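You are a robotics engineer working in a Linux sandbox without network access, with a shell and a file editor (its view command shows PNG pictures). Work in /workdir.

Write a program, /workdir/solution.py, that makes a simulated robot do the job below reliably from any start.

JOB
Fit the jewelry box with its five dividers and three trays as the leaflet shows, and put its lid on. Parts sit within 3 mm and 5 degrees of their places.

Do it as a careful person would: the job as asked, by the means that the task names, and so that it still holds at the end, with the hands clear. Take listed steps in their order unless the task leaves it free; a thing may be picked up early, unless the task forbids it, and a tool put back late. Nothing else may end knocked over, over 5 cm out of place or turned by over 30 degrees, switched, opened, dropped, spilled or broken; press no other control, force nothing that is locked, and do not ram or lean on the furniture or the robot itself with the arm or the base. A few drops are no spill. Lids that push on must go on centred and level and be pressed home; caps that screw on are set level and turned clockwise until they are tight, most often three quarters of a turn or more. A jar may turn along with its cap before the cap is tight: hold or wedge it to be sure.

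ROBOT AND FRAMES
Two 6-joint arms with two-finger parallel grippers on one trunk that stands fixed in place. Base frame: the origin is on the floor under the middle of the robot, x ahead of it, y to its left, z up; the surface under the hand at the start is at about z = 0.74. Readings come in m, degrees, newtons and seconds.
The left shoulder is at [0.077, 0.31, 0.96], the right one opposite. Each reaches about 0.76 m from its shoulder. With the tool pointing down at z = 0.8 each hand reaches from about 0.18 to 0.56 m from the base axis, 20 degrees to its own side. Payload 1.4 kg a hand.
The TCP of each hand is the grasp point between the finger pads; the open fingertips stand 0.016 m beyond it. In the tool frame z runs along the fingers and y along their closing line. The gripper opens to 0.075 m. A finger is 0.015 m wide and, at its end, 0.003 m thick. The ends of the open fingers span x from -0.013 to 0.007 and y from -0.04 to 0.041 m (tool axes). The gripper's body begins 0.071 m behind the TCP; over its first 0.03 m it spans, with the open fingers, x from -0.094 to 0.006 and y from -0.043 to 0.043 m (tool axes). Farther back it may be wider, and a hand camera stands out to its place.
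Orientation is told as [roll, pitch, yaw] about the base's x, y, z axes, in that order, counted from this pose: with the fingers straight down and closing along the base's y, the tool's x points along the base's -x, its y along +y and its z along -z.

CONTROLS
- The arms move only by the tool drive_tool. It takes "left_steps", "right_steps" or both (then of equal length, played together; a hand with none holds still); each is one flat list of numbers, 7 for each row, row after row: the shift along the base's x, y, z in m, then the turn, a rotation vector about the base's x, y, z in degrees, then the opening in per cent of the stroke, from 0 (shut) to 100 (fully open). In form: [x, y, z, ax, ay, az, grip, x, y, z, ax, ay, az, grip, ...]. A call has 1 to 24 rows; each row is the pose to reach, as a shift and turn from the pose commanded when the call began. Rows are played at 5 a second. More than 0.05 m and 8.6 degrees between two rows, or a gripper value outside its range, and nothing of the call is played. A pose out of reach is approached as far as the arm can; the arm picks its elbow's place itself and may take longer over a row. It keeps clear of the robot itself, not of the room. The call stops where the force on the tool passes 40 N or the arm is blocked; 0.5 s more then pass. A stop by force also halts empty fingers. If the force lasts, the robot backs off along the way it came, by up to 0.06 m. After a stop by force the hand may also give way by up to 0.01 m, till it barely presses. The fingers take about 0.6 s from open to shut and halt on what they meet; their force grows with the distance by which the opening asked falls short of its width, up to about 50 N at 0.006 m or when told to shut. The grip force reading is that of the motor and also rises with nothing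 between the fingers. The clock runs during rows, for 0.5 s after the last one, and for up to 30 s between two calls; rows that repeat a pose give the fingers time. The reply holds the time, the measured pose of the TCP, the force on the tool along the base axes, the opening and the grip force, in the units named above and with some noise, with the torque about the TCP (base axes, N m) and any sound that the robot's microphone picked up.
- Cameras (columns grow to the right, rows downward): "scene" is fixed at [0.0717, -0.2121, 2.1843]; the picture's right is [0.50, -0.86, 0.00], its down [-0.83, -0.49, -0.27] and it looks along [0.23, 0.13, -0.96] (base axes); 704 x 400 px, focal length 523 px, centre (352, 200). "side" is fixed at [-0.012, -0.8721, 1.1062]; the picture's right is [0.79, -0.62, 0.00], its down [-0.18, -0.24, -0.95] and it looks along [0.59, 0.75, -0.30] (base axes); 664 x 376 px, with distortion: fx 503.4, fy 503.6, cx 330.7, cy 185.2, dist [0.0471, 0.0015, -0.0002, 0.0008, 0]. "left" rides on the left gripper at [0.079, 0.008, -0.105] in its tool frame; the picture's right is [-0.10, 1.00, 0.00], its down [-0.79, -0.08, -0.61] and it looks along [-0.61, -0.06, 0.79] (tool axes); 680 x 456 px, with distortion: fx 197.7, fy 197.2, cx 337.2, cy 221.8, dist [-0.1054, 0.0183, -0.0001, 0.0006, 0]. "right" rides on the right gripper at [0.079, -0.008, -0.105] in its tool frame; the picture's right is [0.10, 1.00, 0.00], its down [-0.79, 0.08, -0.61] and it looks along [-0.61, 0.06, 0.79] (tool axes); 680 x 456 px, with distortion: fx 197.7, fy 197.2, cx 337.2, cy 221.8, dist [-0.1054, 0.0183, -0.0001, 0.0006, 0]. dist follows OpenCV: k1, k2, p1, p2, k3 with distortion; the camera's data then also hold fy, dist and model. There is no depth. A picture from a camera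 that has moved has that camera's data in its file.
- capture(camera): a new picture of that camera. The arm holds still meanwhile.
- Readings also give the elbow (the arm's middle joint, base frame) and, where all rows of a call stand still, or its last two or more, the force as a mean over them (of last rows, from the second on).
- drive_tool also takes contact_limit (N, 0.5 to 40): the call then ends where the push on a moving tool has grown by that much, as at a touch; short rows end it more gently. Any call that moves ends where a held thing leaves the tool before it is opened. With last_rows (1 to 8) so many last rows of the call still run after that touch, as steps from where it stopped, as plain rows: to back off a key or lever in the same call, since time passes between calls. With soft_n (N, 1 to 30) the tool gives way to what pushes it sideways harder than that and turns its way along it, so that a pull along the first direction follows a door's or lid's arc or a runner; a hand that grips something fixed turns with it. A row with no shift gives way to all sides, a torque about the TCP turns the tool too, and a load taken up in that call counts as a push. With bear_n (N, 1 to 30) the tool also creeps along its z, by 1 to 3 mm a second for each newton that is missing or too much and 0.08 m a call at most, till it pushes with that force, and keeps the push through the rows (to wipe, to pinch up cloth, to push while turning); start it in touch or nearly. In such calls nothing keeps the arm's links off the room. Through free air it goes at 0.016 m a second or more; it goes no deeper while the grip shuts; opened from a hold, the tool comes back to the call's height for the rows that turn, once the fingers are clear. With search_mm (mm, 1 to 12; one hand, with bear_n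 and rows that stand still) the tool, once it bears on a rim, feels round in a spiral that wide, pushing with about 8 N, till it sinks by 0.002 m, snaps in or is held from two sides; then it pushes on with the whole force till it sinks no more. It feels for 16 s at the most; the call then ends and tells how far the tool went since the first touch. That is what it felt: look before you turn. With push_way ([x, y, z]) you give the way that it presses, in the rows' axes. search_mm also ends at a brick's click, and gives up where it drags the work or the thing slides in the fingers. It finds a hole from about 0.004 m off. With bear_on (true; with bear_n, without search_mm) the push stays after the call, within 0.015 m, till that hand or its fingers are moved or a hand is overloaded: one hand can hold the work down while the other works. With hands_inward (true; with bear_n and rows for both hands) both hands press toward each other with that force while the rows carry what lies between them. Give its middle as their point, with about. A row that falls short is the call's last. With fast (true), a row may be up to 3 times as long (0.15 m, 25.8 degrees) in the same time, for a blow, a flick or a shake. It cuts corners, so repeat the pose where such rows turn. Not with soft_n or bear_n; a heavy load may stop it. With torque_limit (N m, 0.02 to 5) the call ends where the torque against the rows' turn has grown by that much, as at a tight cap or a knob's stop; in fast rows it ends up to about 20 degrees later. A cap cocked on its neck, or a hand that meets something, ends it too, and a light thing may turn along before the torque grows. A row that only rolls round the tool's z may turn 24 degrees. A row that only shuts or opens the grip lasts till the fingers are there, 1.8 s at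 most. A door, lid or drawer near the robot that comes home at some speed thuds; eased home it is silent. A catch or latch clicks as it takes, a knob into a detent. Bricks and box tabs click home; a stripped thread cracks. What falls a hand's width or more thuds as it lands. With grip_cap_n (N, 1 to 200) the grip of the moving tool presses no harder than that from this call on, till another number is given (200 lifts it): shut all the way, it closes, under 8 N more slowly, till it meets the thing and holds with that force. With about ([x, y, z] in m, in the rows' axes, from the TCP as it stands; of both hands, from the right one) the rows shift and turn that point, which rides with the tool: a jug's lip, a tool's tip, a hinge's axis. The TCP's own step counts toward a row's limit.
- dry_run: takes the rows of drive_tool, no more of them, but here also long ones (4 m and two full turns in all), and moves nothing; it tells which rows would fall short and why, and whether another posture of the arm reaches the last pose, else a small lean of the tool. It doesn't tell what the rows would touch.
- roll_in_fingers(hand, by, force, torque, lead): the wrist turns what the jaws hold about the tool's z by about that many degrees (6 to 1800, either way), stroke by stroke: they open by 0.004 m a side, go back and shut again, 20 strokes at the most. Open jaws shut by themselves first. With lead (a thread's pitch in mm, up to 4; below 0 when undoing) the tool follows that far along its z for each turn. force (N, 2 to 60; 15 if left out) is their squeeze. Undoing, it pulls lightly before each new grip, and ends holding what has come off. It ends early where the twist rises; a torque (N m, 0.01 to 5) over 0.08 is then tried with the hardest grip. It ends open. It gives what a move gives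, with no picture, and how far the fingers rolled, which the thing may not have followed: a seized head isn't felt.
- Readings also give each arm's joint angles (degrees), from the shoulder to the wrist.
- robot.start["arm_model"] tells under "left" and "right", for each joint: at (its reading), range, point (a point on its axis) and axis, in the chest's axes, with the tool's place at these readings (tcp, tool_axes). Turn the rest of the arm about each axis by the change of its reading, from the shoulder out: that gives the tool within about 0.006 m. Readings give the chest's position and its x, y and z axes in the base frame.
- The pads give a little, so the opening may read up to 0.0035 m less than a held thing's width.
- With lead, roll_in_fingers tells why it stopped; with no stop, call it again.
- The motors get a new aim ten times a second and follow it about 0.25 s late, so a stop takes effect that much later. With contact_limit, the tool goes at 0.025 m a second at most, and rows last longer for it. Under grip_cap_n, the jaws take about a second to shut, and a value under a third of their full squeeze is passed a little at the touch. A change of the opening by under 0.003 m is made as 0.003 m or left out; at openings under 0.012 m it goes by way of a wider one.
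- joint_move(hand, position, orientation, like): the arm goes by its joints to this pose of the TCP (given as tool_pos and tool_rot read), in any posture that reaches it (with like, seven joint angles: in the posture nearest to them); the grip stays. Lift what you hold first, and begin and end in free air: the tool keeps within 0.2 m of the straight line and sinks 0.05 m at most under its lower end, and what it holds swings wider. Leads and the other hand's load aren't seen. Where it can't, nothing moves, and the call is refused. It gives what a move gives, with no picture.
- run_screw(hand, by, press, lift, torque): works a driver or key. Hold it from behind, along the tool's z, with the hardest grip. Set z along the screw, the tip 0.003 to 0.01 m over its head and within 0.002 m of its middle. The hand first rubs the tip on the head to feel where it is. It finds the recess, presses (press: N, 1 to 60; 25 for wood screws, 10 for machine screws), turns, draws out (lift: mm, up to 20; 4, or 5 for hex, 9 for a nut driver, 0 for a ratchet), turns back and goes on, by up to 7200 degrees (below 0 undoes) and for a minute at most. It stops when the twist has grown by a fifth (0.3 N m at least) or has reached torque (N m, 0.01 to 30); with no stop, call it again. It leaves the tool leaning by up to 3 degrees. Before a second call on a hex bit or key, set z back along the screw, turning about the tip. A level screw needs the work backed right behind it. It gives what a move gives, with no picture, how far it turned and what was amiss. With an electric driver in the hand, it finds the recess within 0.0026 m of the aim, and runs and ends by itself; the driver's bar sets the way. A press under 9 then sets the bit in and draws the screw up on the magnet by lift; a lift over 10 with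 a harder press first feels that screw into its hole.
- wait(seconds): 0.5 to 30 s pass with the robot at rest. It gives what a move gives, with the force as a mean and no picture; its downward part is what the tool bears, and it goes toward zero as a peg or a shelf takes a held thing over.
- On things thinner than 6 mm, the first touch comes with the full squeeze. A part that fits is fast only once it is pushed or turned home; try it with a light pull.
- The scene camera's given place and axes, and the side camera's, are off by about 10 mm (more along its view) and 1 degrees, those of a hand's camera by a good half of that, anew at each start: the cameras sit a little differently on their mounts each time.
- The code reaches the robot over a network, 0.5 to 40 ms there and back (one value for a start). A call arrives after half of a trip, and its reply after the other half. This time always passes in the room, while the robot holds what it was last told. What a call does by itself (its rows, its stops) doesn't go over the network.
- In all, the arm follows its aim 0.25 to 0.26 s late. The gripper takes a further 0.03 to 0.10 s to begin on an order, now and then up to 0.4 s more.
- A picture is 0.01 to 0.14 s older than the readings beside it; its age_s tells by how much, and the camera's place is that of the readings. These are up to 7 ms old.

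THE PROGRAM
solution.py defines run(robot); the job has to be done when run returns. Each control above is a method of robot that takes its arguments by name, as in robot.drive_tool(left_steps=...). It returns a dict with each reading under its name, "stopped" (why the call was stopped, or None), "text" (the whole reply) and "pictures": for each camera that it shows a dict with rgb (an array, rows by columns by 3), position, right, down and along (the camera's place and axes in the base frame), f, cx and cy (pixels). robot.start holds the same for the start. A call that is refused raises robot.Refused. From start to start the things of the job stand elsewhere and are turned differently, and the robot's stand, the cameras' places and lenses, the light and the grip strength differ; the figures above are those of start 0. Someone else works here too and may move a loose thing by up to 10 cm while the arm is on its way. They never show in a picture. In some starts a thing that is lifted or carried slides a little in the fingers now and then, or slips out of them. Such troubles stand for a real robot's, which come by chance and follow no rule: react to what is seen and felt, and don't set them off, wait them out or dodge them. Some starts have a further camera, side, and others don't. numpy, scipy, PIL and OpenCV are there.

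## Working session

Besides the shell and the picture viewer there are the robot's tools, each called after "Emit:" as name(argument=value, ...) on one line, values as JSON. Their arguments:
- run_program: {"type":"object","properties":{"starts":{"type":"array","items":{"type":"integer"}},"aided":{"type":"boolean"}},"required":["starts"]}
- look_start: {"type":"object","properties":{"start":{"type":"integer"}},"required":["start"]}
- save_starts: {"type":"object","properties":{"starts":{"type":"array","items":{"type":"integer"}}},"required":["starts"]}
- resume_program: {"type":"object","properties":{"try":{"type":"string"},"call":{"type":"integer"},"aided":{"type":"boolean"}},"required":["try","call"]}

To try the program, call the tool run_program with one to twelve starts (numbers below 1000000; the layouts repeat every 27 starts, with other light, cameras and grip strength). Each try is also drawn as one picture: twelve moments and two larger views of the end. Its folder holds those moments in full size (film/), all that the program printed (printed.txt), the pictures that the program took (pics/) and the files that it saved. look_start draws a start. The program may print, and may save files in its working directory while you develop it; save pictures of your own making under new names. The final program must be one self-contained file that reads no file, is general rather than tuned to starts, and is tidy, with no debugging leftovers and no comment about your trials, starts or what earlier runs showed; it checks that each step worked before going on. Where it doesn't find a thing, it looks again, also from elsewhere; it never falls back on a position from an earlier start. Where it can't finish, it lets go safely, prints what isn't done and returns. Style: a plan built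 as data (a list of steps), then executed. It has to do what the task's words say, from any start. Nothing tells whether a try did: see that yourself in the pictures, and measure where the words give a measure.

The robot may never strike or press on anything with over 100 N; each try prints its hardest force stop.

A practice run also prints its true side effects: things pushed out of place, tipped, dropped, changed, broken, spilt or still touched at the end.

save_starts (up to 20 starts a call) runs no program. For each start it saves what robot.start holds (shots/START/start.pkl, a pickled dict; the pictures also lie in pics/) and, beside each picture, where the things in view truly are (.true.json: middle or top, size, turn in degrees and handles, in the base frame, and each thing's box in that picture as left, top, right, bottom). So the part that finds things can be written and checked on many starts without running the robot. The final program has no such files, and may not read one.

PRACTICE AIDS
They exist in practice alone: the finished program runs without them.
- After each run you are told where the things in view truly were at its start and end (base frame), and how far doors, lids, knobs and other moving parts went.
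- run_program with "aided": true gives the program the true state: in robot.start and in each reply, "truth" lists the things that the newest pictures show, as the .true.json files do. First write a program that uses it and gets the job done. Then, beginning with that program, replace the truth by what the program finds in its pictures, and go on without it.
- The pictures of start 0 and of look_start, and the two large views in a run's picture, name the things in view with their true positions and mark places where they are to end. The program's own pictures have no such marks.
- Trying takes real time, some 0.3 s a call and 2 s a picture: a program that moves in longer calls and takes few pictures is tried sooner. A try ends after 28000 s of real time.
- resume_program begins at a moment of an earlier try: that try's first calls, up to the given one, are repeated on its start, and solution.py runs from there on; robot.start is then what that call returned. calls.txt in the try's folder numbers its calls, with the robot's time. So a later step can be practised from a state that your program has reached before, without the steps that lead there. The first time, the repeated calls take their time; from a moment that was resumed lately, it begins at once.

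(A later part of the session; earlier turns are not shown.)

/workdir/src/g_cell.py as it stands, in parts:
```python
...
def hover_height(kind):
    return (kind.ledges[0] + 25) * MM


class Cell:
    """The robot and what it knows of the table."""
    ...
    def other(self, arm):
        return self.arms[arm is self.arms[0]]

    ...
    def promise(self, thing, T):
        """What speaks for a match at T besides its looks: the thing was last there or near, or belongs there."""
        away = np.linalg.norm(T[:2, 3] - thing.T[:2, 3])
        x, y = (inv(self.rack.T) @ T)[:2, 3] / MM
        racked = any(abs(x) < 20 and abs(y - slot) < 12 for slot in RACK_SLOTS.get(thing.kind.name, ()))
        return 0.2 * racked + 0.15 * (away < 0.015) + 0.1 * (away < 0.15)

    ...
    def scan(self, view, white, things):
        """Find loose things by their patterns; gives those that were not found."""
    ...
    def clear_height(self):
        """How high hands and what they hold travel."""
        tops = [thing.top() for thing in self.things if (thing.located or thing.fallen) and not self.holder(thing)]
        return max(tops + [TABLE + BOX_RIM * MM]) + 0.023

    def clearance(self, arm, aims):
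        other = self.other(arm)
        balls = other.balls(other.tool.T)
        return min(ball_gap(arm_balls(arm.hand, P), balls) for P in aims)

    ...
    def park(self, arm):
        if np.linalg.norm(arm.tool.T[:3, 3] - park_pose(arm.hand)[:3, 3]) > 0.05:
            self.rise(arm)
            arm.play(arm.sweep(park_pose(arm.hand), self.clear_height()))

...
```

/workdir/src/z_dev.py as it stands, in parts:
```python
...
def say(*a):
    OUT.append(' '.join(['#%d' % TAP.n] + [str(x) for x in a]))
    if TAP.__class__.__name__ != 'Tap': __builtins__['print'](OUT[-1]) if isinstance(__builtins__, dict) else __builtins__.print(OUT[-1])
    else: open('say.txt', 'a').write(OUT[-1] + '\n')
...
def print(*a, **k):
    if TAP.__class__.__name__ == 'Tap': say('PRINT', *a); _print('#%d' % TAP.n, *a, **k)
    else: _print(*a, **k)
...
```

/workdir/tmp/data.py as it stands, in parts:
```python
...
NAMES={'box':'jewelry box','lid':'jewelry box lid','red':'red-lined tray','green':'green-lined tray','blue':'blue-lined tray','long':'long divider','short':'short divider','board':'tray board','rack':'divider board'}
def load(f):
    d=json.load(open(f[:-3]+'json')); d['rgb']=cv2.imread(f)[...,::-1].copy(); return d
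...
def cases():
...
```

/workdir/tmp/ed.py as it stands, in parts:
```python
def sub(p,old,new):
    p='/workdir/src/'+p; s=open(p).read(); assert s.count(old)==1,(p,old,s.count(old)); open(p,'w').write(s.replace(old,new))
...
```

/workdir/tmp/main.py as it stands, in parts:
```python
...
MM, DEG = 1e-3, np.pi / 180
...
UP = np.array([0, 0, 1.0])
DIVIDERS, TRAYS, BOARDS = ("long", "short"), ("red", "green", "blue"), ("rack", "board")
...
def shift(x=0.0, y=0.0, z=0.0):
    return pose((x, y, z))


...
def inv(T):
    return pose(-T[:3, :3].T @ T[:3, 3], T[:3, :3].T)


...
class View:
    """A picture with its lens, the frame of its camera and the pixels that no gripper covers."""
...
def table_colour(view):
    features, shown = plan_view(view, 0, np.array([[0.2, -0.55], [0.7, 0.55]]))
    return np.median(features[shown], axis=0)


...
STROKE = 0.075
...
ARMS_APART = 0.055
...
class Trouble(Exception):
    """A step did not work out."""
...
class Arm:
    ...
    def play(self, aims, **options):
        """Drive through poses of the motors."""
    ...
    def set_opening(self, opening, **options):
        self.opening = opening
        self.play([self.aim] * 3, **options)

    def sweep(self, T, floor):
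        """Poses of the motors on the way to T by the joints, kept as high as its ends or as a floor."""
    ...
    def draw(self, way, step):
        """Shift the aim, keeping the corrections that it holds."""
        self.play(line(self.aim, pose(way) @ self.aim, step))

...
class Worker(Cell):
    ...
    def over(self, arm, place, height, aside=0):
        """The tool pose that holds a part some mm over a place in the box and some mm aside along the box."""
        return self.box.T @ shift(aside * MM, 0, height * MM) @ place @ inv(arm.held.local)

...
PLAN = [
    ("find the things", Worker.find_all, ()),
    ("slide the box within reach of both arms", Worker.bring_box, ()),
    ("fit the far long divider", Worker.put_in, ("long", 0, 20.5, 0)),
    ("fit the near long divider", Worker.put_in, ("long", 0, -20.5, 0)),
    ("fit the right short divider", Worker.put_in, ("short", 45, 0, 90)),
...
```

```bash
cd /workdir && cat src/z_dev.py; cat tmp/mock.py; cat tmp/x_drop.py; cat tmp/t_find.py; cat tmp/find1.txt
```

```text
# ======== dev hooks
import pickle, time, sys, os, traceback
np.set_printoptions(precision=1, suppress=True, linewidth=200)
U6 = spread(1, 1, 1, 1, 1, 1)
class Tap:
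    def __init__(s, r):
        s.r, s.start, s.Refused, s.n, s.truth, s.log, s.t = r, r.start, r.Refused, 0, {}, [], 0
    def __getattr__(s, name):
        if name.startswith('__'): raise AttributeError(name)
        def call(**k):
            s.n += 1; r = getattr(s.r, name)(**k); s.t = r.get('time_s', s.t); s.last = r
            tr = r.get('truth') or []
            s.truth = tr['things'] if isinstance(tr, dict) else tr
            s.log.append((name, k, {a: b for a, b in r.items() if a != 'pictures'}))
            if r.get('stopped') or 'sound' in r.get('text', '').lower() or 'hear' in r.get('text', '').lower(): say('!!', r['stopped'], [l for l in r['text'].splitlines() if 'sound' in l.lower() or 'hear' in l.lower()])
            return r
        return call
TAP = None; T0 = time.time()
OUT = []
def say(*a):
    OUT.append(' '.join(['#%d' % TAP.n] + [str(x) for x in a]))
    if TAP.__class__.__name__ != 'Tap': __builtins__['print'](OUT[-1]) if isinstance(__builtins__, dict) else __builtins__.print(OUT[-1])
    else: open('say.txt', 'a').write(OUT[-1] + '\n')
_print = print
def print(*a, **k):
    if TAP.__class__.__name__ == 'Tap': say('PRINT', *a); _print('#%d' % TAP.n, *a, **k)
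    else: _print(*a, **k)
def wrap(cls, name, before=None, after=None):
    f = getattr(cls, name)
    def g(s, *a, **k):
        if before: before(s, *a, **k)
        r = f(s, *a, **k)
        if after: after(s, r, *a, **k)
        return r
    setattr(cls, name, g)
    for i, st in enumerate(PLAN):
        if st[1] is f: PLAN[i] = (st[0], g, st[2])
FITS = []
_fe = fit_edges
def fit_edges(view, edges, expected, doubt, around=None):
    f = _fe(view, edges, expected, doubt, around); FITS.append((edges, f, expected)); return f
class Dump(pickle.Pickler):
    def persistent_id(s, o):
        if isinstance(o, type) and o.__name__ in ('Worker', 'Arm', 'Frame', 'Belief', 'Thing', 'Grasp', 'View', 'Tap'): return 'class', o.__name__
        if isinstance(o, Kind): return 'kind', o.name
        if isinstance(o, Shape): return 'shape', next(k for k in KINDS if KINDS[k].shape is o)
        if isinstance(o, Tap): return 'tap', ''
class Load(pickle.Unpickler):
    def persistent_load(s, p): return {'class': lambda n: globals()[n], 'kind': KINDS.get, 'shape': lambda n: KINDS[n].shape, 'tap': lambda n: TAP}[p[0]](p[1])
def snapshot(s, tag):
    views = [a.view for a in s.arms]
    for a in s.arms: a.view = None
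    os.makedirs('snap', exist_ok=True)
    with open('snap/%s_%04d.pkl' % (tag, TAP.n), 'wb') as f: Dump(f).dump(s)
    for a, v in zip(s.arms, views): a.view = v
_pic = Cell.picture
def picture(s, camera):
    p = _pic(s, camera); snapshot(s, 'snap'); return p
Cell.picture = picture
_search = Cell.search
def search(s, arm, thing):
    k = len(FITS); f = _search(s, arm, thing)
    SEARCH.append('-' if f is None else '%.2f/%d/s%.0f' % (f.agreement, len([e for e, g, _ in FITS if g is f][0].points), f.surprise)); return f
Cell.search = search
_match = Cell.match
def match(s, arm, thing, **k):
    SEARCH.clear(); r = _match(s, arm, thing, **k)
    NOTE.append(arm.hand[0].upper() + ':' + thing.kind.name + ('X' if r == 0 else ' ' if r else '?') + '>'.join(SEARCH))
    return r
Cell.match = match
NOTE = []; SEARCH = []; GOAL = [None]
def rel(s, thing):
    return between(GOAL[0], inv(s.box.T) @ thing.T) / U6
TRUE = {'long': 'long', 'short': 'short', 'red': 'red', 'green': 'green', 'blue': 'blue', 'lid': 'jewelry box lid'}
def err(s, thing):
    b = [x for x in TAP.truth if x['name'] == 'jewelry box']; c = [x for x in TAP.truth if x['name'].startswith(TRUE[thing.kind.name])]
    if not b or not c: return ''
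    mid = apply(thing.T, thing.shape.bounds.mean(0)) - apply(s.box.T, s.box.shape.bounds.mean(0))
    d = min((np.subtract(x['centre'], b[0]['centre']) for x in c), key=lambda d: np.linalg.norm(d - mid))
    y = b[0]['yaw'] + 180 * round((yaw_of(s.box.T) - b[0]['yaw']) / 180)
    return 'ERR %s' % ((mid @ s.box.T[:3, :3] - d @ turn('z', y)[:3, :3]) / MM)
def noted(name):
    f = getattr(Worker, name)
    def g(s, *a):
        NOTE.clear(); FITS.clear()
        try: return f(s, *a)
        finally: say(name, ' '.join(NOTE), *(['rel', rel(s, a[0]), err(s, a[0])] if name == 'watch' else []))
    setattr(Worker, name, g)
noted('look'); noted('watch')
def a_exam(s, r, t, T, eye): say('examined', t.kind.name, 'at', T[:2, 3] / MM, t.located, apply(t.T, t.shape.bounds.mean(0)) / MM, 'tilt %.0f' % (np.arccos(min(1, t.T[2, 2])) / DEG), NOTE[-1:], err(s, t), [(x['centre'], x['tilt']) for x in TAP.truth if x['name'].startswith(TRUE[t.kind.name])])
wrap(Cell, 'examine', lambda s, t, *a: snapshot(s, 'exam'), a_exam)
wrap(Worker, 'meeting', None, lambda s, r, g: say('meeting', g.hand, r[0][:3, 3] / MM, joints_for(g.hand, r[0])[0], 'taker', joints_for(r[1].arm.hand, r[1].taking(r[0] @ g.held.local))[0], 'gap %.0f' % (ball_gap(g.balls(r[0])[:-2], r[1].arm.balls(r[1].taking(r[0] @ g.held.local))[:-2]) / MM)))
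def b_seat(s, arm, place, *a): GOAL[0] = place; snapshot(s, 'seat')
wrap(Worker, 'recover', lambda s: GOAL.__setitem__(0, None))
wrap(Worker, 'seat', b_seat, lambda s, r, *a: GOAL.__setitem__(0, None))
def b_put(s, *a): GOAL[0] = None; say('==== put_in', a, 't=%.0f real=%.0f' % (TAP.t, time.time() - T0)); snapshot(s, 'step')
def true_rel(s, *_):
    if not TAP.truth: return
    b = [x for x in TAP.truth if x['name'] == 'jewelry box']
    if b:
        B = flat(*b[0]['centre'][:2], TABLE, b[0]['yaw'])
        say('truth', [(x['name'][:5], *(apply(inv(B), np.array(x['centre'])) / MM).round(1).tolist(), x['tilt']) for x in TAP.truth if x is not b[0] and np.hypot(*np.subtract(x['centre'], b[0]['centre'])[:2]) < .08])
wrap(Worker, 'put_in', b_put, true_rel)
wrap(Worker, 'approach', lambda s, t, g: say('approach', t.kind.name, g.arm.hand, 'pitch %.0f roll %d w %.1f cost %.1f' % (np.arccos(-g.tool[2, 2]) / DEG, g.roll, g.width / MM, g.cost), t.T[:3, 3] / MM, '%.0f' % yaw_of(t.T)))
wrap(Worker, 'grip', None, lambda s, g, t, c: say('gripped w %.1f' % (g.arm.width / MM), 'miss', as_step(inv(g.taking(t.T)) @ g.arm.tool.T) / U6, 'err', between(g.arm.read, g.arm.tool.T) / U6))
wrap(Worker, 'set_aside', lambda s, t, *a, **k: say('set_aside', t.kind.name))
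wrap(Worker, 'check_hold', None, lambda s, r, a: say('hold', as_step(inv(FINGERTIPS) @ a.held.local @ a.grasp.tool @ FINGERTIPS) / U6, 'w %.1f' % (a.width / MM)))
wrap(Worker, 'slide_box', lambda s, B: say('slide', s.box.T[:2, 3] / MM, '%.0f' % yaw_of(s.box.T), '->', B[:2, 3] / MM, '%.0f' % yaw_of(B)), lambda s, r, B: say('box at', s.box.T[:3, 3] / MM, '%.0f' % yaw_of(s.box.T)))
wrap(Cell, 'survey', None, lambda s, r: say('survey', ' '.join('%s(%.0f,%.0f,%.0f)' % (t.kind.name, *t.T[:2, 3] / MM, yaw_of(t.T)) if t.located else t.kind.name + '?' for t in s.things if t.parent is None)))
TRACE = []
def a_play(a, r, aims, **k):
    if GOAL[0] is not None and a.held: d = rel(WORKER[0], a.held); TRACE.append('%.1f,%.1f,%.1f|%.1f f%.1f' % (d[0], d[1], d[2], d[5], a.push(-UP)))
wrap(Arm, 'play', None, a_play)
def a_lower(a, r, *x, **k):
    if GOAL[0] is not None and a.held and (VERBOSE or not r or k.get('patience')): say('   lower', r, len(TRACE), ' ; '.join(TRACE[-(7 if k.get('patience') else 2):]), 'F', np.array(TAP.last.get(a.hand + '_force', 0)))
    TRACE.clear()
wrap(Arm, 'lower', None, a_lower)
wrap(Arm, 'wiggle', lambda *a: say('   wiggle'))
WORKER = [None]; VERBOSE = False
wrap(Worker, '__init__', None, lambda s, r, *a: WORKER.__setitem__(0, s))
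_run = run
def run(robot):
    global TAP
    TAP = Tap(robot)
    try: _run(TAP)
    except Exception as e: say(traceback.format_exc()); print('CRASH', repr(e)[:150])
    finally: pickle.dump(TAP.log, open('log.pkl', 'wb')); print('end t=%.0f real=%.0f' % (TAP.t, time.time() - T0))
# smoke test of solution.py (dev build) with a kinematic mock robot; usage: mock.py start
import sys,os,pickle,shutil
src=open('/workdir/solution.py').read(); i=sys.argv[1]
start=pickle.load(open(f'/workdir/shots/{i}/start.pkl','rb'))
d=f'/tmp/mock{i}'; shutil.rmtree(d,ignore_errors=True); os.makedirs(d); os.chdir(d)
exec(compile(src,'solution.py','exec'),globals())
class Mock:
    class Refused(Exception): pass
    def __init__(s):
        s.start=start; s.T={h:Arm.reading(type('A',(),{'hand':h}),start) for h in SIDE}; s.w={h:.075 for h in SIDE}; s.t=0
        s.mount={h:inv(s.T[h])@camera_pose(start['pictures'][h]) for h in SIDE}
    def drive_tool(s,**k):
        r={'stopped':None,'text':'','time_s':s.t}
        for h in SIDE:
            if h+'_steps' in k:
                rows=np.reshape(k[h+'_steps'],(-1,7)); assert len(rows)<=24 and (rows[:,6]>=0).all() and (rows[:,6]<=100).all()
                dd=np.diff(np.r_[np.zeros((1,7)),rows],axis=0)
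                Rs=Rotation.from_rotvec(np.r_[np.zeros((1,3)),rows[:,3:6]]*DEG)
                assert np.linalg.norm(dd[:,:3],axis=1).max()<=.05 and (Rs[1:]*Rs[:-1].inv()).magnitude().max()<=8.6*DEG,'row too long'
                s.T[h]=moved(s.T[h],rows[-1,:6]*np.repeat([1,DEG],3)); s.t+=.2*len(rows)+.5
                s.w[h]=rows[-1,6]*.00075 if rows[-1,6]>0 else (G[0].width if G[0] and G[0].arm.hand==h else 0)
            r[h+'_tool_pos']=s.T[h][:3,3].tolist(); r[h+'_tool_rot']=Rotation.from_matrix(s.T[h][:3,:3]@DOWN[:3,:3].T).as_euler('xyz',degrees=True).tolist()
            r[h+'_gripper_width']=s.w[h]; r[h+'_force']=[0,0,0]
        return r
    def wait(s,seconds): return s.drive_tool()
    def capture(s,camera):
        p=dict(start['pictures'][camera])
        if camera in SIDE:
            C=s.T[camera]@s.mount[camera]; p.update(position=C[:3,3],right=C[:3,0],down=C[:3,1],along=C[:3,2])
        return {'pictures':{camera:p},'text':''}
G=[None]
_g=Worker.grip
def grip(s,t,choose):
    def c(): G[0]=choose(); return G[0]
    return _g(s,t,c)
Worker.grip=grip
def fit_edges(view,edges,expected,doubt,around=None):
    if view.camera is None: return _fe(view,edges,expected,doubt,around)
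    f=Fit(expected,np.diag(spread(.5,.5,.5,.3,.3,.3)**-2),RANDOM.uniform(.7,1),1); FITS.append((edges,f,expected)); return f
_scan=Cell.scan; N=[0]
def scan(s,view,white,things):
    N[0]+=1
    return _scan(s,view,white,[t for t in things if N[0]==1 or t.kind.name not in('box','long','short')])
Cell.scan=scan
_lg=Worker.let_go
def lg(s,arm,parent):
    t=arm.held
    if parent: t.local=inv(arm.tool.T)@s.box.T@GOAL[0]
    _lg(s,arm,parent)
Worker.let_go=lg
_rec=Worker.recover
def rec(s):
    if 'DROPPED' in globals() and DROPPED:
        for a in s.arms: a.width=0 if a.held else a.width
    _rec(s)
Worker.recover=rec
snapshot=lambda *a:None
run(Mock())
t=open('say.txt').read()
if 'Traceback' in t: _print(t[t.index('Traceback'):][-1500:])
DROP = os.environ.get('DROP', 'lid').split(',')
_seat = Worker.seat; DROPPED = set(); RNG = np.random.default_rng()
def seat(s, arm, place, drift):
    t = arm.held
    if t.kind.name in DROP and t.kind.name not in DROPPED:
        DROPPED.add(t.kind.name)
        goal = s.box.T @ shift(z=hover_height(t.kind)) @ place @ inv(t.local)
        back = RNG.uniform(0, 0.17 if t.kind.name == 'lid' else 0.09)
        s.travel(arm, pose(back * unit((arm.tool.T - goal)[:3, 3] * [1, 1, 0])) @ goal @ turn('z', RNG.uniform(-100, 100) * back))
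        say('DROP', t.kind.name, 'back %.0f' % (back / MM))
        arm.set_opening(min(arm.width + 0.012, STROKE)); arm.draw(0.05 * UP, 0.02); arm.set_opening(0)
        raise Trouble('dropped on purpose')
    return _seat(s, arm, place, drift)
Worker.seat = seat
# usage: t_find.py kinds(comma) [extra file]  -> margins of the coarse finder on all cases
exec(open('/workdir/tmp/data.py').read().split("if __name__")[0])
import multiprocessing as mp,time
cv2.setNumThreads(1)
for f in sys.argv[2:]: exec(open(f).read())
C=pickle.load(open('/workdir/tmp/cases.pkl','rb')); K=sys.argv[1].split(',')
BOXES=pickle.load(open('/workdir/tmp/boxes.pkl','rb')) if os.path.exists('/workdir/tmp/boxes.pkl') else {}
OFFS=pickle.load(open('/workdir/tmp/offs.pkl','rb'))
def one(c):
    n,i,p,T=c; v=View(p,Frame(camera_pose(p))); w=table_colour(v); out={}
    for k in K:
        mine=[x for x in T if x['name']==NAMES[k] or k=='board' and x['name']==NAMES['rack']]
        F=spot(v,w,PATTERNS[k],count=len(mine)+(5 if k in('long','short') else 1))
        def on(x,X): 
            d=(inv(flat(*x['centre'],x['yaw']))@X)[:2,3]
            return np.hypot(*d)<.075 and abs((yaw_of(X)-x['yaw']+45)%90-45)<8 and ('divider' not in x['name'] or 'board' in x['name'] or min((np.hypot(*(X[:2,3]-off-y['centre'][:2])),y is not x) for y in T if y['name'].endswith('divider'))[1]==0)
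        off=OFFS[n][1]
        true=[(max([s for s,X in F if on(x,X)],default=0),x['hidden']) for x in mine]
        false=[(s,X) for s,X in F if not any(on(x,X) for x in mine) and not (k=='short' and any(abs((inv(flat(*x['centre'],x['yaw']))@X)[1,3])<.035 and abs((inv(flat(*x['centre'],x['yaw']))@X)[0,3])<.08 for x in T if x['name']==NAMES['long']))]
        out[k]=(min([s for s,h in true if h==0],default=np.nan),*max([(s,(X[:2,3]/MM).round().tolist()) for s,X in false],default=(0,[])))
    return n,out
t0=time.time()
with mp.Pool(2) as P: R=P.map(one,C)
for k in K:
    t=np.array([o[k][0] for n,o in R]); f=np.array([o[k][1] for n,o in R])
    print(k,'n',(~np.isnan(t)).sum(),'true',np.nanpercentile(t,[0,2,10,50]),'false',np.percentile(f,[50,90,98,100]),'lost',int((t<f).sum()))
    print('    margin:',' '.join('%s %.2f/%.2f%s'%(R[j][0],t[j],f[j],tuple(map(int,R[j][1][k][2]))) for j in np.argsort(t-f)[:5]))
    print('    false:',' '.join('%s %.2f%s'%(R[j][0],f[j],tuple(map(int,R[j][1][k][2]))) for j in np.argsort(-f)[:4]))
print('%.0f s'%(time.time()-t0))
```

```bash
cd /workdir && time timeout 550 python tmp/mock.py 8 2>&1 | tail -20; grep -E "survey|PRINT" /tmp/mock8/say.txt | head; cat tmp/find1.txt
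```

```text
#761 done
#761 end t=496 real=116
#2 survey box(515,103,-59) rack(575,402,-84) board(542,-250,81) long(647,410,96) long(600,405,96) short(455,390,95) short(550,400,96) short(502,395,96) red(450,-365,32) green(625,-102,87) blue(437,-187,78) lid(630,-305,73)
#761 PRINT done
#761 PRINT end t=496 real=116
real	1m57.958s
user	1m17.330s
sys	0m0.253s
```

Emit:
run_program(starts=[100,101,106,110], aided=true)

```text
start 100: the program ran to its end; ended at 857 s after 837 calls; force stops 0; side effects: none; picture: runs/029_start100/film.png
truly, at the start (base frame, m): jewelry box middle [0.518, -0.023, 0.771], turned -117.0 degrees; long divider middle [0.543, 0.306, 0.763], turned -85.0 degrees; long divider middle [0.59, 0.31, 0.763], turned -85.0 degrees; short divider middle [0.399, 0.295, 0.763], turned -85.0 degrees; short divider middle [0.447, 0.299, 0.763], turned -85.0 degrees; short divider middle [0.495, 0.302, 0.763], turned -85.0 degrees; red-lined tray middle [0.416, -0.443, 0.758], turned 27.0 degrees; green-lined tray middle [0.295, -0.189, 0.754], turned 51.0 degrees; blue-lined tray middle [0.414, -0.327, 0.758], turned -94.0 degrees; jewelry box lid middle [0.575, -0.338, 0.766], turned -94.0 degrees; tray board middle [0.495, -0.333, 0.744], turned -94.0 degrees; divider board middle [0.519, 0.304, 0.749], turned -85.0 degrees
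truly, at the end (base frame, m): jewelry box middle [0.403, -0.003, 0.771], turned -101.0 degrees; long divider middle [0.423, -0.006, 0.762], turned 79.0 degrees; long divider middle [0.383, 0.002, 0.762], turned 79.0 degrees; short divider middle [0.394, -0.047, 0.762], turned 169.0 degrees; short divider middle [0.403, -0.003, 0.762], turned 169.0 degrees; short divider middle [0.412, 0.042, 0.762], turned 169.0 degrees; red-lined tray middle [0.415, 0.056, 0.785], turned 79.0 degrees; green-lined tray middle [0.403, -0.003, 0.785], turned 79.0 degrees; blue-lined tray middle [0.391, -0.06, 0.785], turned -101.0 degrees; jewelry box lid middle [0.403, -0.004, 0.814], turned -101.0 degrees; tray board middle [0.495, -0.333, 0.744], turned -94.0 degrees; divider board middle [0.52, 0.304, 0.749], turned -85.0 degrees
#762 put the lid on: the lid is not where it was
#837 done
#837 end t=857 real=938

start 101: the program ran to its end; ended at 749 s after 779 calls; force stops 0; side effects: none; picture: runs/029_start101/film.png
truly, at the start (base frame, m): jewelry box middle [0.447, 0.097, 0.771], turned -116.0 degrees; long divider middle [0.546, 0.407, 0.763], turned -82.0 degrees; long divider middle [0.593, 0.414, 0.763], turned -82.0 degrees; short divider middle [0.403, 0.386, 0.763], turned -82.0 degrees; short divider middle [0.451, 0.393, 0.763], turned -82.0 degrees; short divider middle [0.498, 0.4, 0.763], turned -82.0 degrees; red-lined tray middle [0.446, -0.41, 0.754], turned -112.0 degrees; green-lined tray middle [0.643, 0.004, 0.749], turned 162.0 degrees; blue-lined tray middle [0.431, -0.283, 0.758], turned 78.0 degrees; jewelry box lid middle [0.658, -0.303, 0.766], turned -64.0 degrees; divider board middle [0.522, 0.404, 0.749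], turned -82.0 degrees; tray board middle [0.545, -0.232, 0.744], turned -91.0 degrees
truly, at the end (base frame, m): jewelry box middle [0.403, 0.043, 0.771], turned -81.0 degrees; long divider middle [0.424, 0.047, 0.762], turned 99.0 degrees; long divider middle [0.383, 0.04, 0.762], turned -81.0 degrees; short divider middle [0.411, -0.001, 0.762], turned -171.0 degrees; short divider middle [0.403, 0.044, 0.762], turned -171.0 degrees; short divider middle [0.396, 0.088, 0.762], turned -171.0 degrees; red-lined tray middle [0.394, 0.102, 0.785], turned -81.0 degrees; green-lined tray middle [0.404, 0.044, 0.785], turned 99.0 degrees; blue-lined tray middle [0.413, -0.014, 0.785], turned 99.0 degrees; jewelry box lid middle [0.403, 0.044, 0.814], turned 99.0 degrees; divider board middle [0.524, 0.404, 0.749], turned -82.0 degrees
#779 done
#779 end t=749 real=862

start 106: the program ran to its end; ended at 873 s after 836 calls; force stops 0; side effects: none; picture: runs/029_start106/film.png
truly, at the start (base frame, m): jewelry box middle [0.549, 0.094, 0.771], turned -113.0 degrees; long divider middle [0.617, 0.385, 0.763], turned -90.0 degrees; long divider middle [0.665, 0.385, 0.763], turned -90.0 degrees; short divider middle [0.473, 0.385, 0.763], turned -90.0 degrees; short divider middle [0.521, 0.385, 0.763], turned -90.0 degrees; short divider middle [0.569, 0.385, 0.763], turned -90.0 degrees; red-lined tray middle [0.368, -0.313, 0.756], turned -96.0 degrees; green-lined tray middle [0.36, -0.041, 0.753], turned 86.0 degrees; blue-lined tray middle [0.45, -0.182, 0.758], turned 72.0 degrees; jewelry box lid middle [0.7, -0.264, 0.766], turned 27.0 degrees; tray board middle [0.548, -0.221, 0.744], turned -94.0 degrees; divider board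 middle [0.593, 0.385, 0.749], turned -90.0 degrees
truly, at the end (base frame, m): jewelry box middle [0.35, 0.118, 0.771], turned -103.0 degrees; long divider middle [0.37, 0.114, 0.762], turned -103.0 degrees; long divider middle [0.33, 0.123, 0.762], turned -103.0 degrees; short divider middle [0.34, 0.075, 0.762], turned 167.0 degrees; short divider middle [0.351, 0.118, 0.762], turned 167.0 degrees; short divider middle [0.361, 0.162, 0.762], turned 167.0 degrees; red-lined tray middle [0.365, 0.176, 0.785], turned -103.0 degrees; green-lined tray middle [0.35, 0.117, 0.785], turned 76.0 degrees; blue-lined tray middle [0.337, 0.06, 0.785], turned 77.0 degrees; jewelry box lid middle [0.351, 0.118, 0.814], turned 77.0 degrees; divider board middle [0.588, 0.383, 0.749], turned -90.0 degrees
#755 put the lid on: the right arm stopped: stopped in row 7 (right hand): the held thing left the tool; the commanded pose is now the measured one
#836 done
#836 end t=873 real=980

start 110: the program ran to its end; ended at 824 s after 845 calls; force stops 0; side effects: none; picture: runs/029_start110/film.png
truly, at the start (base frame, m): jewelry box middle [0.514, 0.123, 0.771], turned -97.0 degrees; long divider middle [0.542, 0.443, 0.763], turned -104.0 degrees; long divider middle [0.588, 0.431, 0.763], turned -104.0 degrees; short divider middle [0.402, 0.477, 0.763], turned -104.0 degrees; short divider middle [0.448, 0.465, 0.763], turned -104.0 degrees; short divider middle [0.495, 0.454, 0.763], turned -104.0 degrees; red-lined tray middle [0.319, 0.011, 0.754], turned 88.0 degrees; green-lined tray middle [0.347, -0.091, 0.757], turned -65.0 degrees; blue-lined tray middle [0.562, -0.108, 0.758], turned 162.0 degrees; jewelry box lid middle [0.386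, -0.319, 0.764], turned -111.0 degrees; divider board middle [0.518, 0.448, 0.749], turned -104.0 degrees; tray board middle [0.507, -0.162, 0.744], turned -93.0 degrees
truly, at the end (base frame, m): jewelry box middle [0.367, 0.092, 0.771], turned -90.0 degrees; long divider middle [0.387, 0.092, 0.762], turned 90.0 degrees; long divider middle [0.346, 0.092, 0.762], turned 90.0 degrees; short divider middle [0.367, 0.047, 0.762], turned 180.0 degrees; short divider middle [0.367, 0.092, 0.762], turned 180.0 degrees; short divider middle [0.367, 0.137, 0.762], turned 180.0 degrees; red-lined tray middle [0.367, 0.151, 0.785], turned -90.0 degrees; green-lined tray middle [0.367, 0.09, 0.785], turned -90.0 degrees; blue-lined tray middle [0.366, 0.031, 0.785], turned -90.0 degrees; jewelry box lid middle [0.367, 0.092, 0.814], turned -90.0 degrees; divider board middle [0.519, 0.448, 0.749], turned -104.0 degrees
#845 done
#845 end t=824 real=923
```

```bash
cd /workdir; cat tmp/find1.txt tmp/find2.txt; for s in 100 101 106 110; do echo == $s; grep -E "survey|rack|PRINT|examined" runs/029_start$s/say.txt | cut -c1-260 | head -24; done
```

```text
long n 147 true [0.58 0.6  0.64 0.67] false [0.48 0.54 0.58 0.64] lost 0
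    margin: r100 0.59/0.54(708, 75) s240 0.63/0.56(728, -83) r111 0.71/0.64(770, 735) s217 0.59/0.50(790, 188) r5 0.68/0.58(688, 133)
    false: r111 0.64(770, 735) s222 0.59(718, -150) r5 0.58(688, 133) s5 0.58(688, 133)
short n 136 true [0.49 0.55 0.66 0.7 ] false [0.6  0.7  0.73 0.75] lost 10
    margin: s18 0.66/0.74(712, -20) s229 0.70/0.73(725, -152) s22 0.68/0.72(698, 10) r9 0.70/0.73(715, -130) r22 0.69/0.71(698, 10)
    false: s255 0.75(845, -105) s18 0.74(712, -20) s229 0.73(725, -152) r9 0.73(715, -130)
rack n 95 true [1.08 1.11 1.17 1.3 ] false [0.44 0.55 0.58 0.62] lost 0
    margin: r74 1.11/0.52(532, -240) s209 1.16/0.55(532, -242) s222 1.14/0.52(525, -322) r5 1.09/0.46(483, -252) r25 1.15/0.49(565, -248)
    false: s218 0.62(528, -155) s6 0.60(522, -325) s276 0.60(528, -335) s221 0.58(520, -265)
398 s
box n 92 true [0.76 0.79 0.85 0.9 ] false [0.6  0.66 0.69 0.74] lost 0
    margin: r57 0.89/0.74(755, 668) r105 0.79/0.63(245, -637) r77 0.77/0.58(755, 598) s214 0.85/0.66(242, -600) s252 0.82/0.61(755, -652)
    false: r57 0.74(755, 668) s220 0.72(755, -670) s249 0.70(755, -668) s202 0.69(755, -670)
red n 118 true [0.76 0.79 0.87 0.94] false [0.   0.42 0.44 0.48] lost 0
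    margin: s252 0.84/0.38(428, -402) s257 0.86/0.39(432, -355) s210 0.93/0.45(503, -498) r104 0.97/0.48(712, -235) s220 0.93/0.43(478, -350)
    false: r104 0.48(712, -235) s266 0.48(708, -242) s210 0.45(503, -498) r66 0.44(438, -337)
green n 88 true [0.78 0.79 0.82 0.89] false [0.   0.4  0.43 0.46] lost 0
    margin: s244 0.81/0.41(612, 42) s263 0.82/0.39(628, -78) r5 0.81/0.38(390, -117) s209 0.84/0.39(608, -62) r0 0.86/0.40(440, -188)
    false: s201 0.46(298, -5) s13 0.44(612, -255) r13 0.43(612, -255) s16 0.43(290, -47)
blue n 110 true [0.64 0.67 0.7  0.79] false [0.   0.36 0.41 0.41] lost 0
    margin: s230 0.67/0.34(470, -165) s272 0.70/0.34(580, -32) s243 0.74/0.36(332, -345) s5 0.73/0.35(348, -237) r5 0.73/0.34(348, -237)
    false: s268 0.41(352, -152) s13 0.41(382, -372) s266 0.41(510, -358) r13 0.41(382, -372)
lid n 134 true [0.5  0.63 0.79 0.92] false [0.43 0.49 0.53 0.55] lost 0
    margin: r22 0.50/0.45(535, 125) s22 0.50/0.45(535, 125) s9 0.64/0.45(570, -55) s229 0.62/0.41(768, 23) r9 0.65/0.44(570, -52)
    false: s224 0.55(795, 113) s214 0.54(800, 128) s258 0.53(793, 130) s200 0.53(558, 165)
board n 121 true [0.32 0.33 0.38 0.5 ] false [0. 0. 0. 0.] lost 0
    margin: r106 0.32/0.00(488, -730) s8 0.33/0.00(705, -730) r8 0.33/0.00(275, -730) s230 0.34/0.00(692, -705) s251 0.34/0.00(402, -728)
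    false: s233 0.00(322, 705) r1 0.00(335, -740) s2 0.00(588, -630) s225 0.00(355, 715)
672 s
== 100
#3 survey box(510,-18,-117) rack(515,308,-85) board(488,-325,87) long(538,308,94) long(585,310,95) short(395,297,94) short(443,300,94) short(490,302,94) red(410,-438,27) green(290,-183,51) blue(408,-320,86) lid(568,-330,85)
#46 look L:long 0.96/112/s9 L:rack 0.95/265/s15 L:long 1.00/138/s2 L:short 0.98/205/s1 L:short 0.97/203/s1 L:short 0.95/129/s1
#48 look L:long 0.99/118/s0 L:rack 0.97/258/s0 L:long 1.00/135/s0 L:short 0.96/205/s0 L:short 0.94/203/s0 L:short 0.98/124/s0
#52 look L:long 0.98/120/s4 L:rack 0.95/228/s4 L:long 0.98/185/s1 L:short 0.74/211/s0 L:short 0.98/206/s1 L:short 0.99/130/s1
#56 look L:long 0.98/116/s2 L:rack 0.99/230/s1 L:long 1.00/168/s0 L:short 0.71/205/s0>0.71/205/s0 L:short 0.98/203/s0 L:short 0.96/154/s0
#59 look L:long 0.98/115/s1 L:rack 0.99/206/s1 L:long 0.98/186/s1 L:short 0.71/209/s0>0.71/209/s0 L:short 0.92/201/s0 L:short 0.92/156/s1
#70 look L:long 0.90/156/s0 L:rack 0.96/148/s1 L:long 0.97/176/s1 L:short 0.75/208/s2 L:short 0.89/201/s0 L:short 0.83/128/s1
#141 look L:long 0.93/118/s5 L:rack 0.92/240/s6 L:short 0.96/210/s0 L:short 0.92/198/s0
#144 look L:long 0.99/120/s5 L:rack 0.91/188/s2 L:short 0.97/213/s0 L:short 0.94/205/s0
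#155 look L:long 0.89/110/s2 L:rack 0.87/172/s0 L:short 0.97/210/s1 L:short 0.96/205/s0
#225 look L:short 0.95/66/s2 L:rack 0.93/299/s7 L:short 0.63/131/s1>0.96/131/s2 L:short 0.86/202/s1
#228 look L:short 0.98/82/s4 L:rack 0.86/252/s3 L:short 0.90/140/s0 L:short 0.80/200/s0
#239 look L:short 0.89/109/s4 L:rack 0.86/217/s3 L:short 0.98/133/s2 L:short 0.77/196/s1
#316 look L:short 0.96/64/s2 L:rack 0.84/299/s8 L:short 0.60/142/s2>0.88/144/s2
#319 look L:short 1.00/64/s2 L:rack 0.95/273/s1 L:short 0.98/137/s1
#330 look L:short 0.96/69/s2 L:rack 0.81/265/s1 L:short 0.99/134/s2
#405 look L:short 0.94/64/s2 L:rack 0.81/318/s6
#408 look L:short 1.00/64/s3 L:rack 0.87/309/s2
#419 look L:short 0.94/70/s1 L:rack 0.77/283/s1
#762 PRINT put the lid on: the lid is not where it was
#766 survey box(405,-12,-102) rack(523,302,-86) board(497,-342,86) lid(505,-310,88)
#837 PRINT done
#837 PRINT end t=857 real=938
== 101
#2 survey box(445,98,-115) rack(520,405,-81) board(550,-230,89) long(592,415,99) long(542,410,99) short(400,388,99) short(495,403,98) short(447,395,99) red(452,-407,70) green(645,8,162) blue(435,-282,79) lid(662,-300,117)
#43 look L:long 0.98/117/s1 L:rack 0.99/204/s1 L:long 0.96/205/s2 L:short 0.99/211/s1 L:short 1.00/136/s0 L:short 1.00/161/s0
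#46 look L:long 1.00/117/s0 L:rack 0.98/191/s0 L:long 0.99/139/s0 L:short 0.94/167/s0 L:short 1.00/104/s0 L:short 0.99/160/s0
#57 look L:long 0.95/97/s0 L:rack 0.98/139/s0 L:long 1.00/147/s0 L:short 1.00/170/s0 L:short 1.00/91/s0 L:short 0.99/162/s0
#125 look L:long 1.00/120/s1 L:rack 0.97/198/s1 L:short 1.00/157/s0 L:short 1.00/162/s0
#128 look L:long 0.99/117/s0 L:rack 0.94/172/s0 L:short 1.00/159/s0 L:short 0.99/164/s0
#139 look L:long 0.92/99/s0 L:rack 0.98/148/s0 L:short 1.00/142/s1 L:short 1.00/142/s0
#208 look L:short 1.00/63/s2 L:rack 0.99/252/s1 L:short 0.98/158/s1 L:short 1.00/104/s0
#211 look L:short 1.00/65/s0 L:rack 0.96/245/s1 L:short 0.99/156/s0 L:short 0.98/96/s0
#222 look L:short 0.99/66/s0 L:rack 0.97/209/s1 L:short 0.99/162/s0 L:short 0.99/99/s1
#298 look L:short 1.00/59/s0 L:rack 0.98/256/s3 L:short 0.96/107/s0
#301 look L:short 1.00/62/s0 L:rack 1.00/255/s1 L:short 0.99/99/s0
#312 look L:short 0.97/58/s0 L:rack 0.99/232/s0 L:short 0.98/100/s0
#385 look L:short 0.99/60/s0 L:rack 1.00/269/s2
#388 look L:short 0.99/64/s0 L:rack 1.00/279/s1
#399 look L:short 0.93/62/s1 L:rack 0.99/257/s0
#779 PRINT done
#779 PRINT end t=749 real=862
== 106
#2 survey box(538,108,-113) rack(583,398,-90) board(538,-210,87) long(650,395,89) long(603,395,89) short(460,393,90) short(555,393,90) short(508,392,90) red(355,-300,84) green(347,-30,86) blue(438,-170,72) lid(685,-252,27)
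#43 look L:long 1.00/249/s3 L:rack 0.90/214/s3 L:long 0.99/201/s1 L:short 0.97/211/s1 L:short 0.98/130/s1 L:short 1.00/187/s1
#46 look L:long 1.00/235/s0 L:rack 0.96/198/s0 L:long 0.98/167/s0 L:short 0.94/168/s0 L:short 1.00/106/s0 L:short 1.00/158/s0
#58 look L:long 0.93/194/s0 L:rack 0.92/139/s0 L:long 1.00/153/s0 L:short 0.98/165/s0 L:short 1.00/91/s0 L:short 1.00/160/s0
#126 look L:long 0.99/249/s1 L:rack 0.95/199/s1 L:short 1.00/134/s0 L:short 1.00/158/s0
#129 look L:long 0.99/251/s0 L:rack 0.92/169/s0 L:short 0.99/147/s0 L:short 0.99/162/s0
#140 look L:long 0.92/235/s0 L:rack 0.86/140/s0 L:short 1.00/129/s1 L:short 0.99/138/s1
#209 look L:short 0.98/64/s4 L:rack 0.96/290/s3 L:short 0.99/158/s3 L:short 0.98/105/s1
#212 look L:short 1.00/109/s0 L:rack 0.96/252/s2 L:short 0.99/162/s2 L:short 0.95/119/s1
#224 look L:short 0.97/69/s1 L:rack 0.96/229/s2 L:short 0.99/167/s1 L:short 0.95/146/s2
#303 look L:short 1.00/63/s3 L:rack 0.98/289/s4 L:short 0.97/130/s1
#306 look L:short 1.00/106/s1 L:rack 0.95/281/s2 L:short 0.97/139/s1
#317 look L:short 0.96/65/s1 L:rack 0.95/246/s2 L:short 1.00/110/s0
#392 look L:short 1.00/108/s1 L:rack 0.98/279/s1
#396 look L:short 1.00/109/s1 L:rack 0.99/294/s2
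#400 look L:short 1.00/67/s2 L:rack 1.00/279/s2
#404 look L:short 1.00/65/s2 L:rack 0.98/294/s2
#407 look L:short 1.00/106/s0 L:rack 0.98/312/s1
#419 look L:short 0.99/109/s0 L:rack 0.96/279/s1
#755 PRINT put the lid on: the right arm stopped: stopped in row 7 (right hand): the held thing left the tool; the commanded pose is now the measured one
#764 examined lid at [ 615.  -242.5] True [ 616.  -245.   765.7] tilt 1 ['R:lid 0.99/256/s0'] ERR [-1.1  4.8 -0.7] [([0.616, -0.242, 0.766], 0)]
#764 survey box(347,116,-103) rack(588,390,-90) board(548,-222,86) lid(616,-245,32)
#836 PRINT done
#836 PRINT end t=873 real=980
== 110
#3 survey box(505,103,-97) rack(515,428,-104) board(497,-182,87) long(585,410,76) long(537,420,75) short(400,455,75) short(445,443,75) short(492,433,75) red(315,-7,87) green(340,-110,113) blue(555,-130,162) lid(380,-337,68)
#85 look L:long 1.00/225/s0 L:rack 0.98/228/s0 L:long 0.99/199/s1 L:short 0.95/205/s1 L:short 1.00/202/s1 L:short 0.99/161/s0
#88 look L:long 1.00/246/s2 L:rack 0.99/200/s0 L:long 0.99/134/s0 L:short 0.93/198/s0 L:short 0.96/169/s0 L:short 0.98/158/s0
#99 look L:long 0.98/220/s1 L:rack 1.00/140/s0 L:long 0.99/148/s0 L:short 0.98/196/s0 L:short 0.97/166/s0 L:short 0.97/92/s0
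#169 look L:long 0.99/253/s0 L:rack 0.99/224/s0 L:short 0.97/170/s0 L:short 1.00/148/s0
#172 look L:long 1.00/232/s0 L:rack 1.00/180/s0 L:short 0.95/175/s0 L:short 0.96/157/s0
#183 look L:long 0.99/219/s0 L:rack 0.96/160/s0 L:short 0.97/130/s0 L:short 0.98/156/s0
#252 look L:short 1.00/64/s0 L:rack 0.98/273/s1 L:short 1.00/113/s1 L:short 0.99/162/s0
#255 look L:short 1.00/62/s1 L:rack 0.95/243/s1 L:short 1.00/112/s1 L:short 0.99/164/s1
#266 look L:short 1.00/77/s0 L:rack 0.95/214/s0 L:short 0.99/107/s0 L:short 1.00/168/s1
#341 look L:short 1.00/61/s1 L:rack 0.99/282/s1 L:short 1.00/121/s1
#344 look L:short 1.00/59/s0 L:rack 0.99/265/s0 L:short 0.97/103/s0
#355 look L:short 1.00/60/s1 L:rack 0.99/247/s0 L:short 0.99/97/s0
#430 look L:short 1.00/61/s0 L:rack 0.99/290/s0
#433 look L:short 1.00/59/s0 L:rack 0.97/299/s0
#444 look L:short 1.00/81/s1 L:rack 0.97/274/s0
#845 PRINT done
#845 PRINT end t=824 real=923
```

```bash
cd /workdir
cat > tmp/x_drop.py <<'EOF'
DROP = os.environ.get('DROP', 'long,short').split(',')
_seat = Worker.seat; DROPPED = set(); RNG = np.random.default_rng()
def seat(s, arm, place, drift):
    t = arm.held
    if t.kind.name in DROP and t not in DROPPED and RNG.random() < 0.7:
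        DROPPED.add(t)
        goal = s.box.T @ shift(z=hover_height(t.kind)) @ place @ inv(t.local)
        aims = arm.sweep(goal, s.clear_height())
        k = int(RNG.uniform(0.0, 1.0) * len(aims))
        if s.clearance(arm, aims) < ARMS_APART: s.park(s.other(arm))
        if k: arm.play(aims[:k])
        say('DROP', t.kind.name, k, 'of', len(aims), 'at', t.T[:3, 3] / MM)
        arm.set_opening(min(arm.width + 0.012, STROKE)); arm.draw(0.03 * UP, 0.02); arm.set_opening(0)
        raise Trouble('dropped on purpose')
    DROPPED.add(t)
    return _seat(s, arm, place, drift)
Worker.seat = seat
if DROP == ['long', 'short']: del PLAN[7:]
EOF
python - <<'EOF'
exec(open('/workdir/tmp/ed.py').read())
sub('src/g_cell.py','return 0.2 * racked +','return 0.3 * racked +')
EOF
grep -n "racked +" src/g_cell.py; cat tmp/ed.py; python build.py; python build.py dev tmp/x_drop.py
cat > tmp/t_scan.py <<'EOF'
# end-to-end first survey on all cases
exec(open('/workdir/tmp/data.py').read().split("if __name__")[0])
import multiprocessing as mp,time
cv2.setNumThreads(1)
C=pickle.load(open('/workdir/tmp/cases.pkl','rb')); OFFS=pickle.load(open('/workdir/tmp/offs.pkl','rb'))
start=pickle.load(open('/workdir/shots/0/start.pkl','rb'))
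def one(c):
    n,i,p,T=c
    R=type('R',(),{})(); R.start={**start,'pictures':{**start['pictures'],'scene':p}}
    w=Cell(R); v=View(p,w.scene); miss=w.scan(v,table_colour(v),w.things); off=OFFS[n][1]; bad=[]
    for t in w.things:
        mine=[x for x in T if x['name']==NAMES[t.kind.name]]
        if t in miss: bad.append((t.kind.name,'missing',[x['hidden'] for x in mine])); continue
        if not mine: continue
        d=min(np.hypot(*(t.T[:2,3]-off-x['centre'][:2])) for x in mine)
        if d>(.018 if t.kind.name in DIVIDERS else .03): bad.append((t.kind.name,round(d*1000),(t.T[:2,3]*1000).round().tolist(),[x['hidden'] for x in mine]))
    return n,bad
with mp.Pool(2) as P:
    for n,bad in P.imap(one,C):
        if bad: print(n,bad,flush=True)
print('finished',len(C))
EOF
nohup timeout 2400 python tmp/t_scan.py > tmp/scan.txt 2>&1 &
```

```text
184:        return 0.2 * racked + 0.15 * (away < 0.015) + 0.1 * (away < 0.15)
def sub(p,old,new):
    p='/workdir/src/'+p; s=open(p).read(); assert s.count(old)==1,(p,old,s.count(old)); open(p,'w').write(s.replace(old,new))
def cut(p,a,b,new):
    p='/workdir/src/'+p; s=open(p).read(); i=s.index(a); j=s.index(b,i) if b else len(s); open(p,'w').write(s[:i]+new+s[j:])
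1831 lines
1979 linesTraceback (most recent call last):
  File "<stdin>", line 2, in <module>
  File "<string>", line 2, in sub
FileNotFoundError: [Errno 2] No such file or directory: '/workdir/src/src/g_cell.py'
```

```bash
cd /workdir && pkill -f t_scan.py; python - <<'EOF'
exec(open('/workdir/tmp/ed.py').read())
sub('g_cell.py','return 0.2 * racked +','return 0.3 * racked +')
EOF
grep -n "racked +" src/g_cell.py; python build.py; python build.py dev tmp/x_drop.py; nohup timeout 2400 python tmp/t_scan.py > tmp/scan.txt 2>&1 &
```

```text
184:        return 0.3 * racked + 0.15 * (away < 0.015) + 0.1 * (away < 0.15)
1831 lines
1979 lines
```

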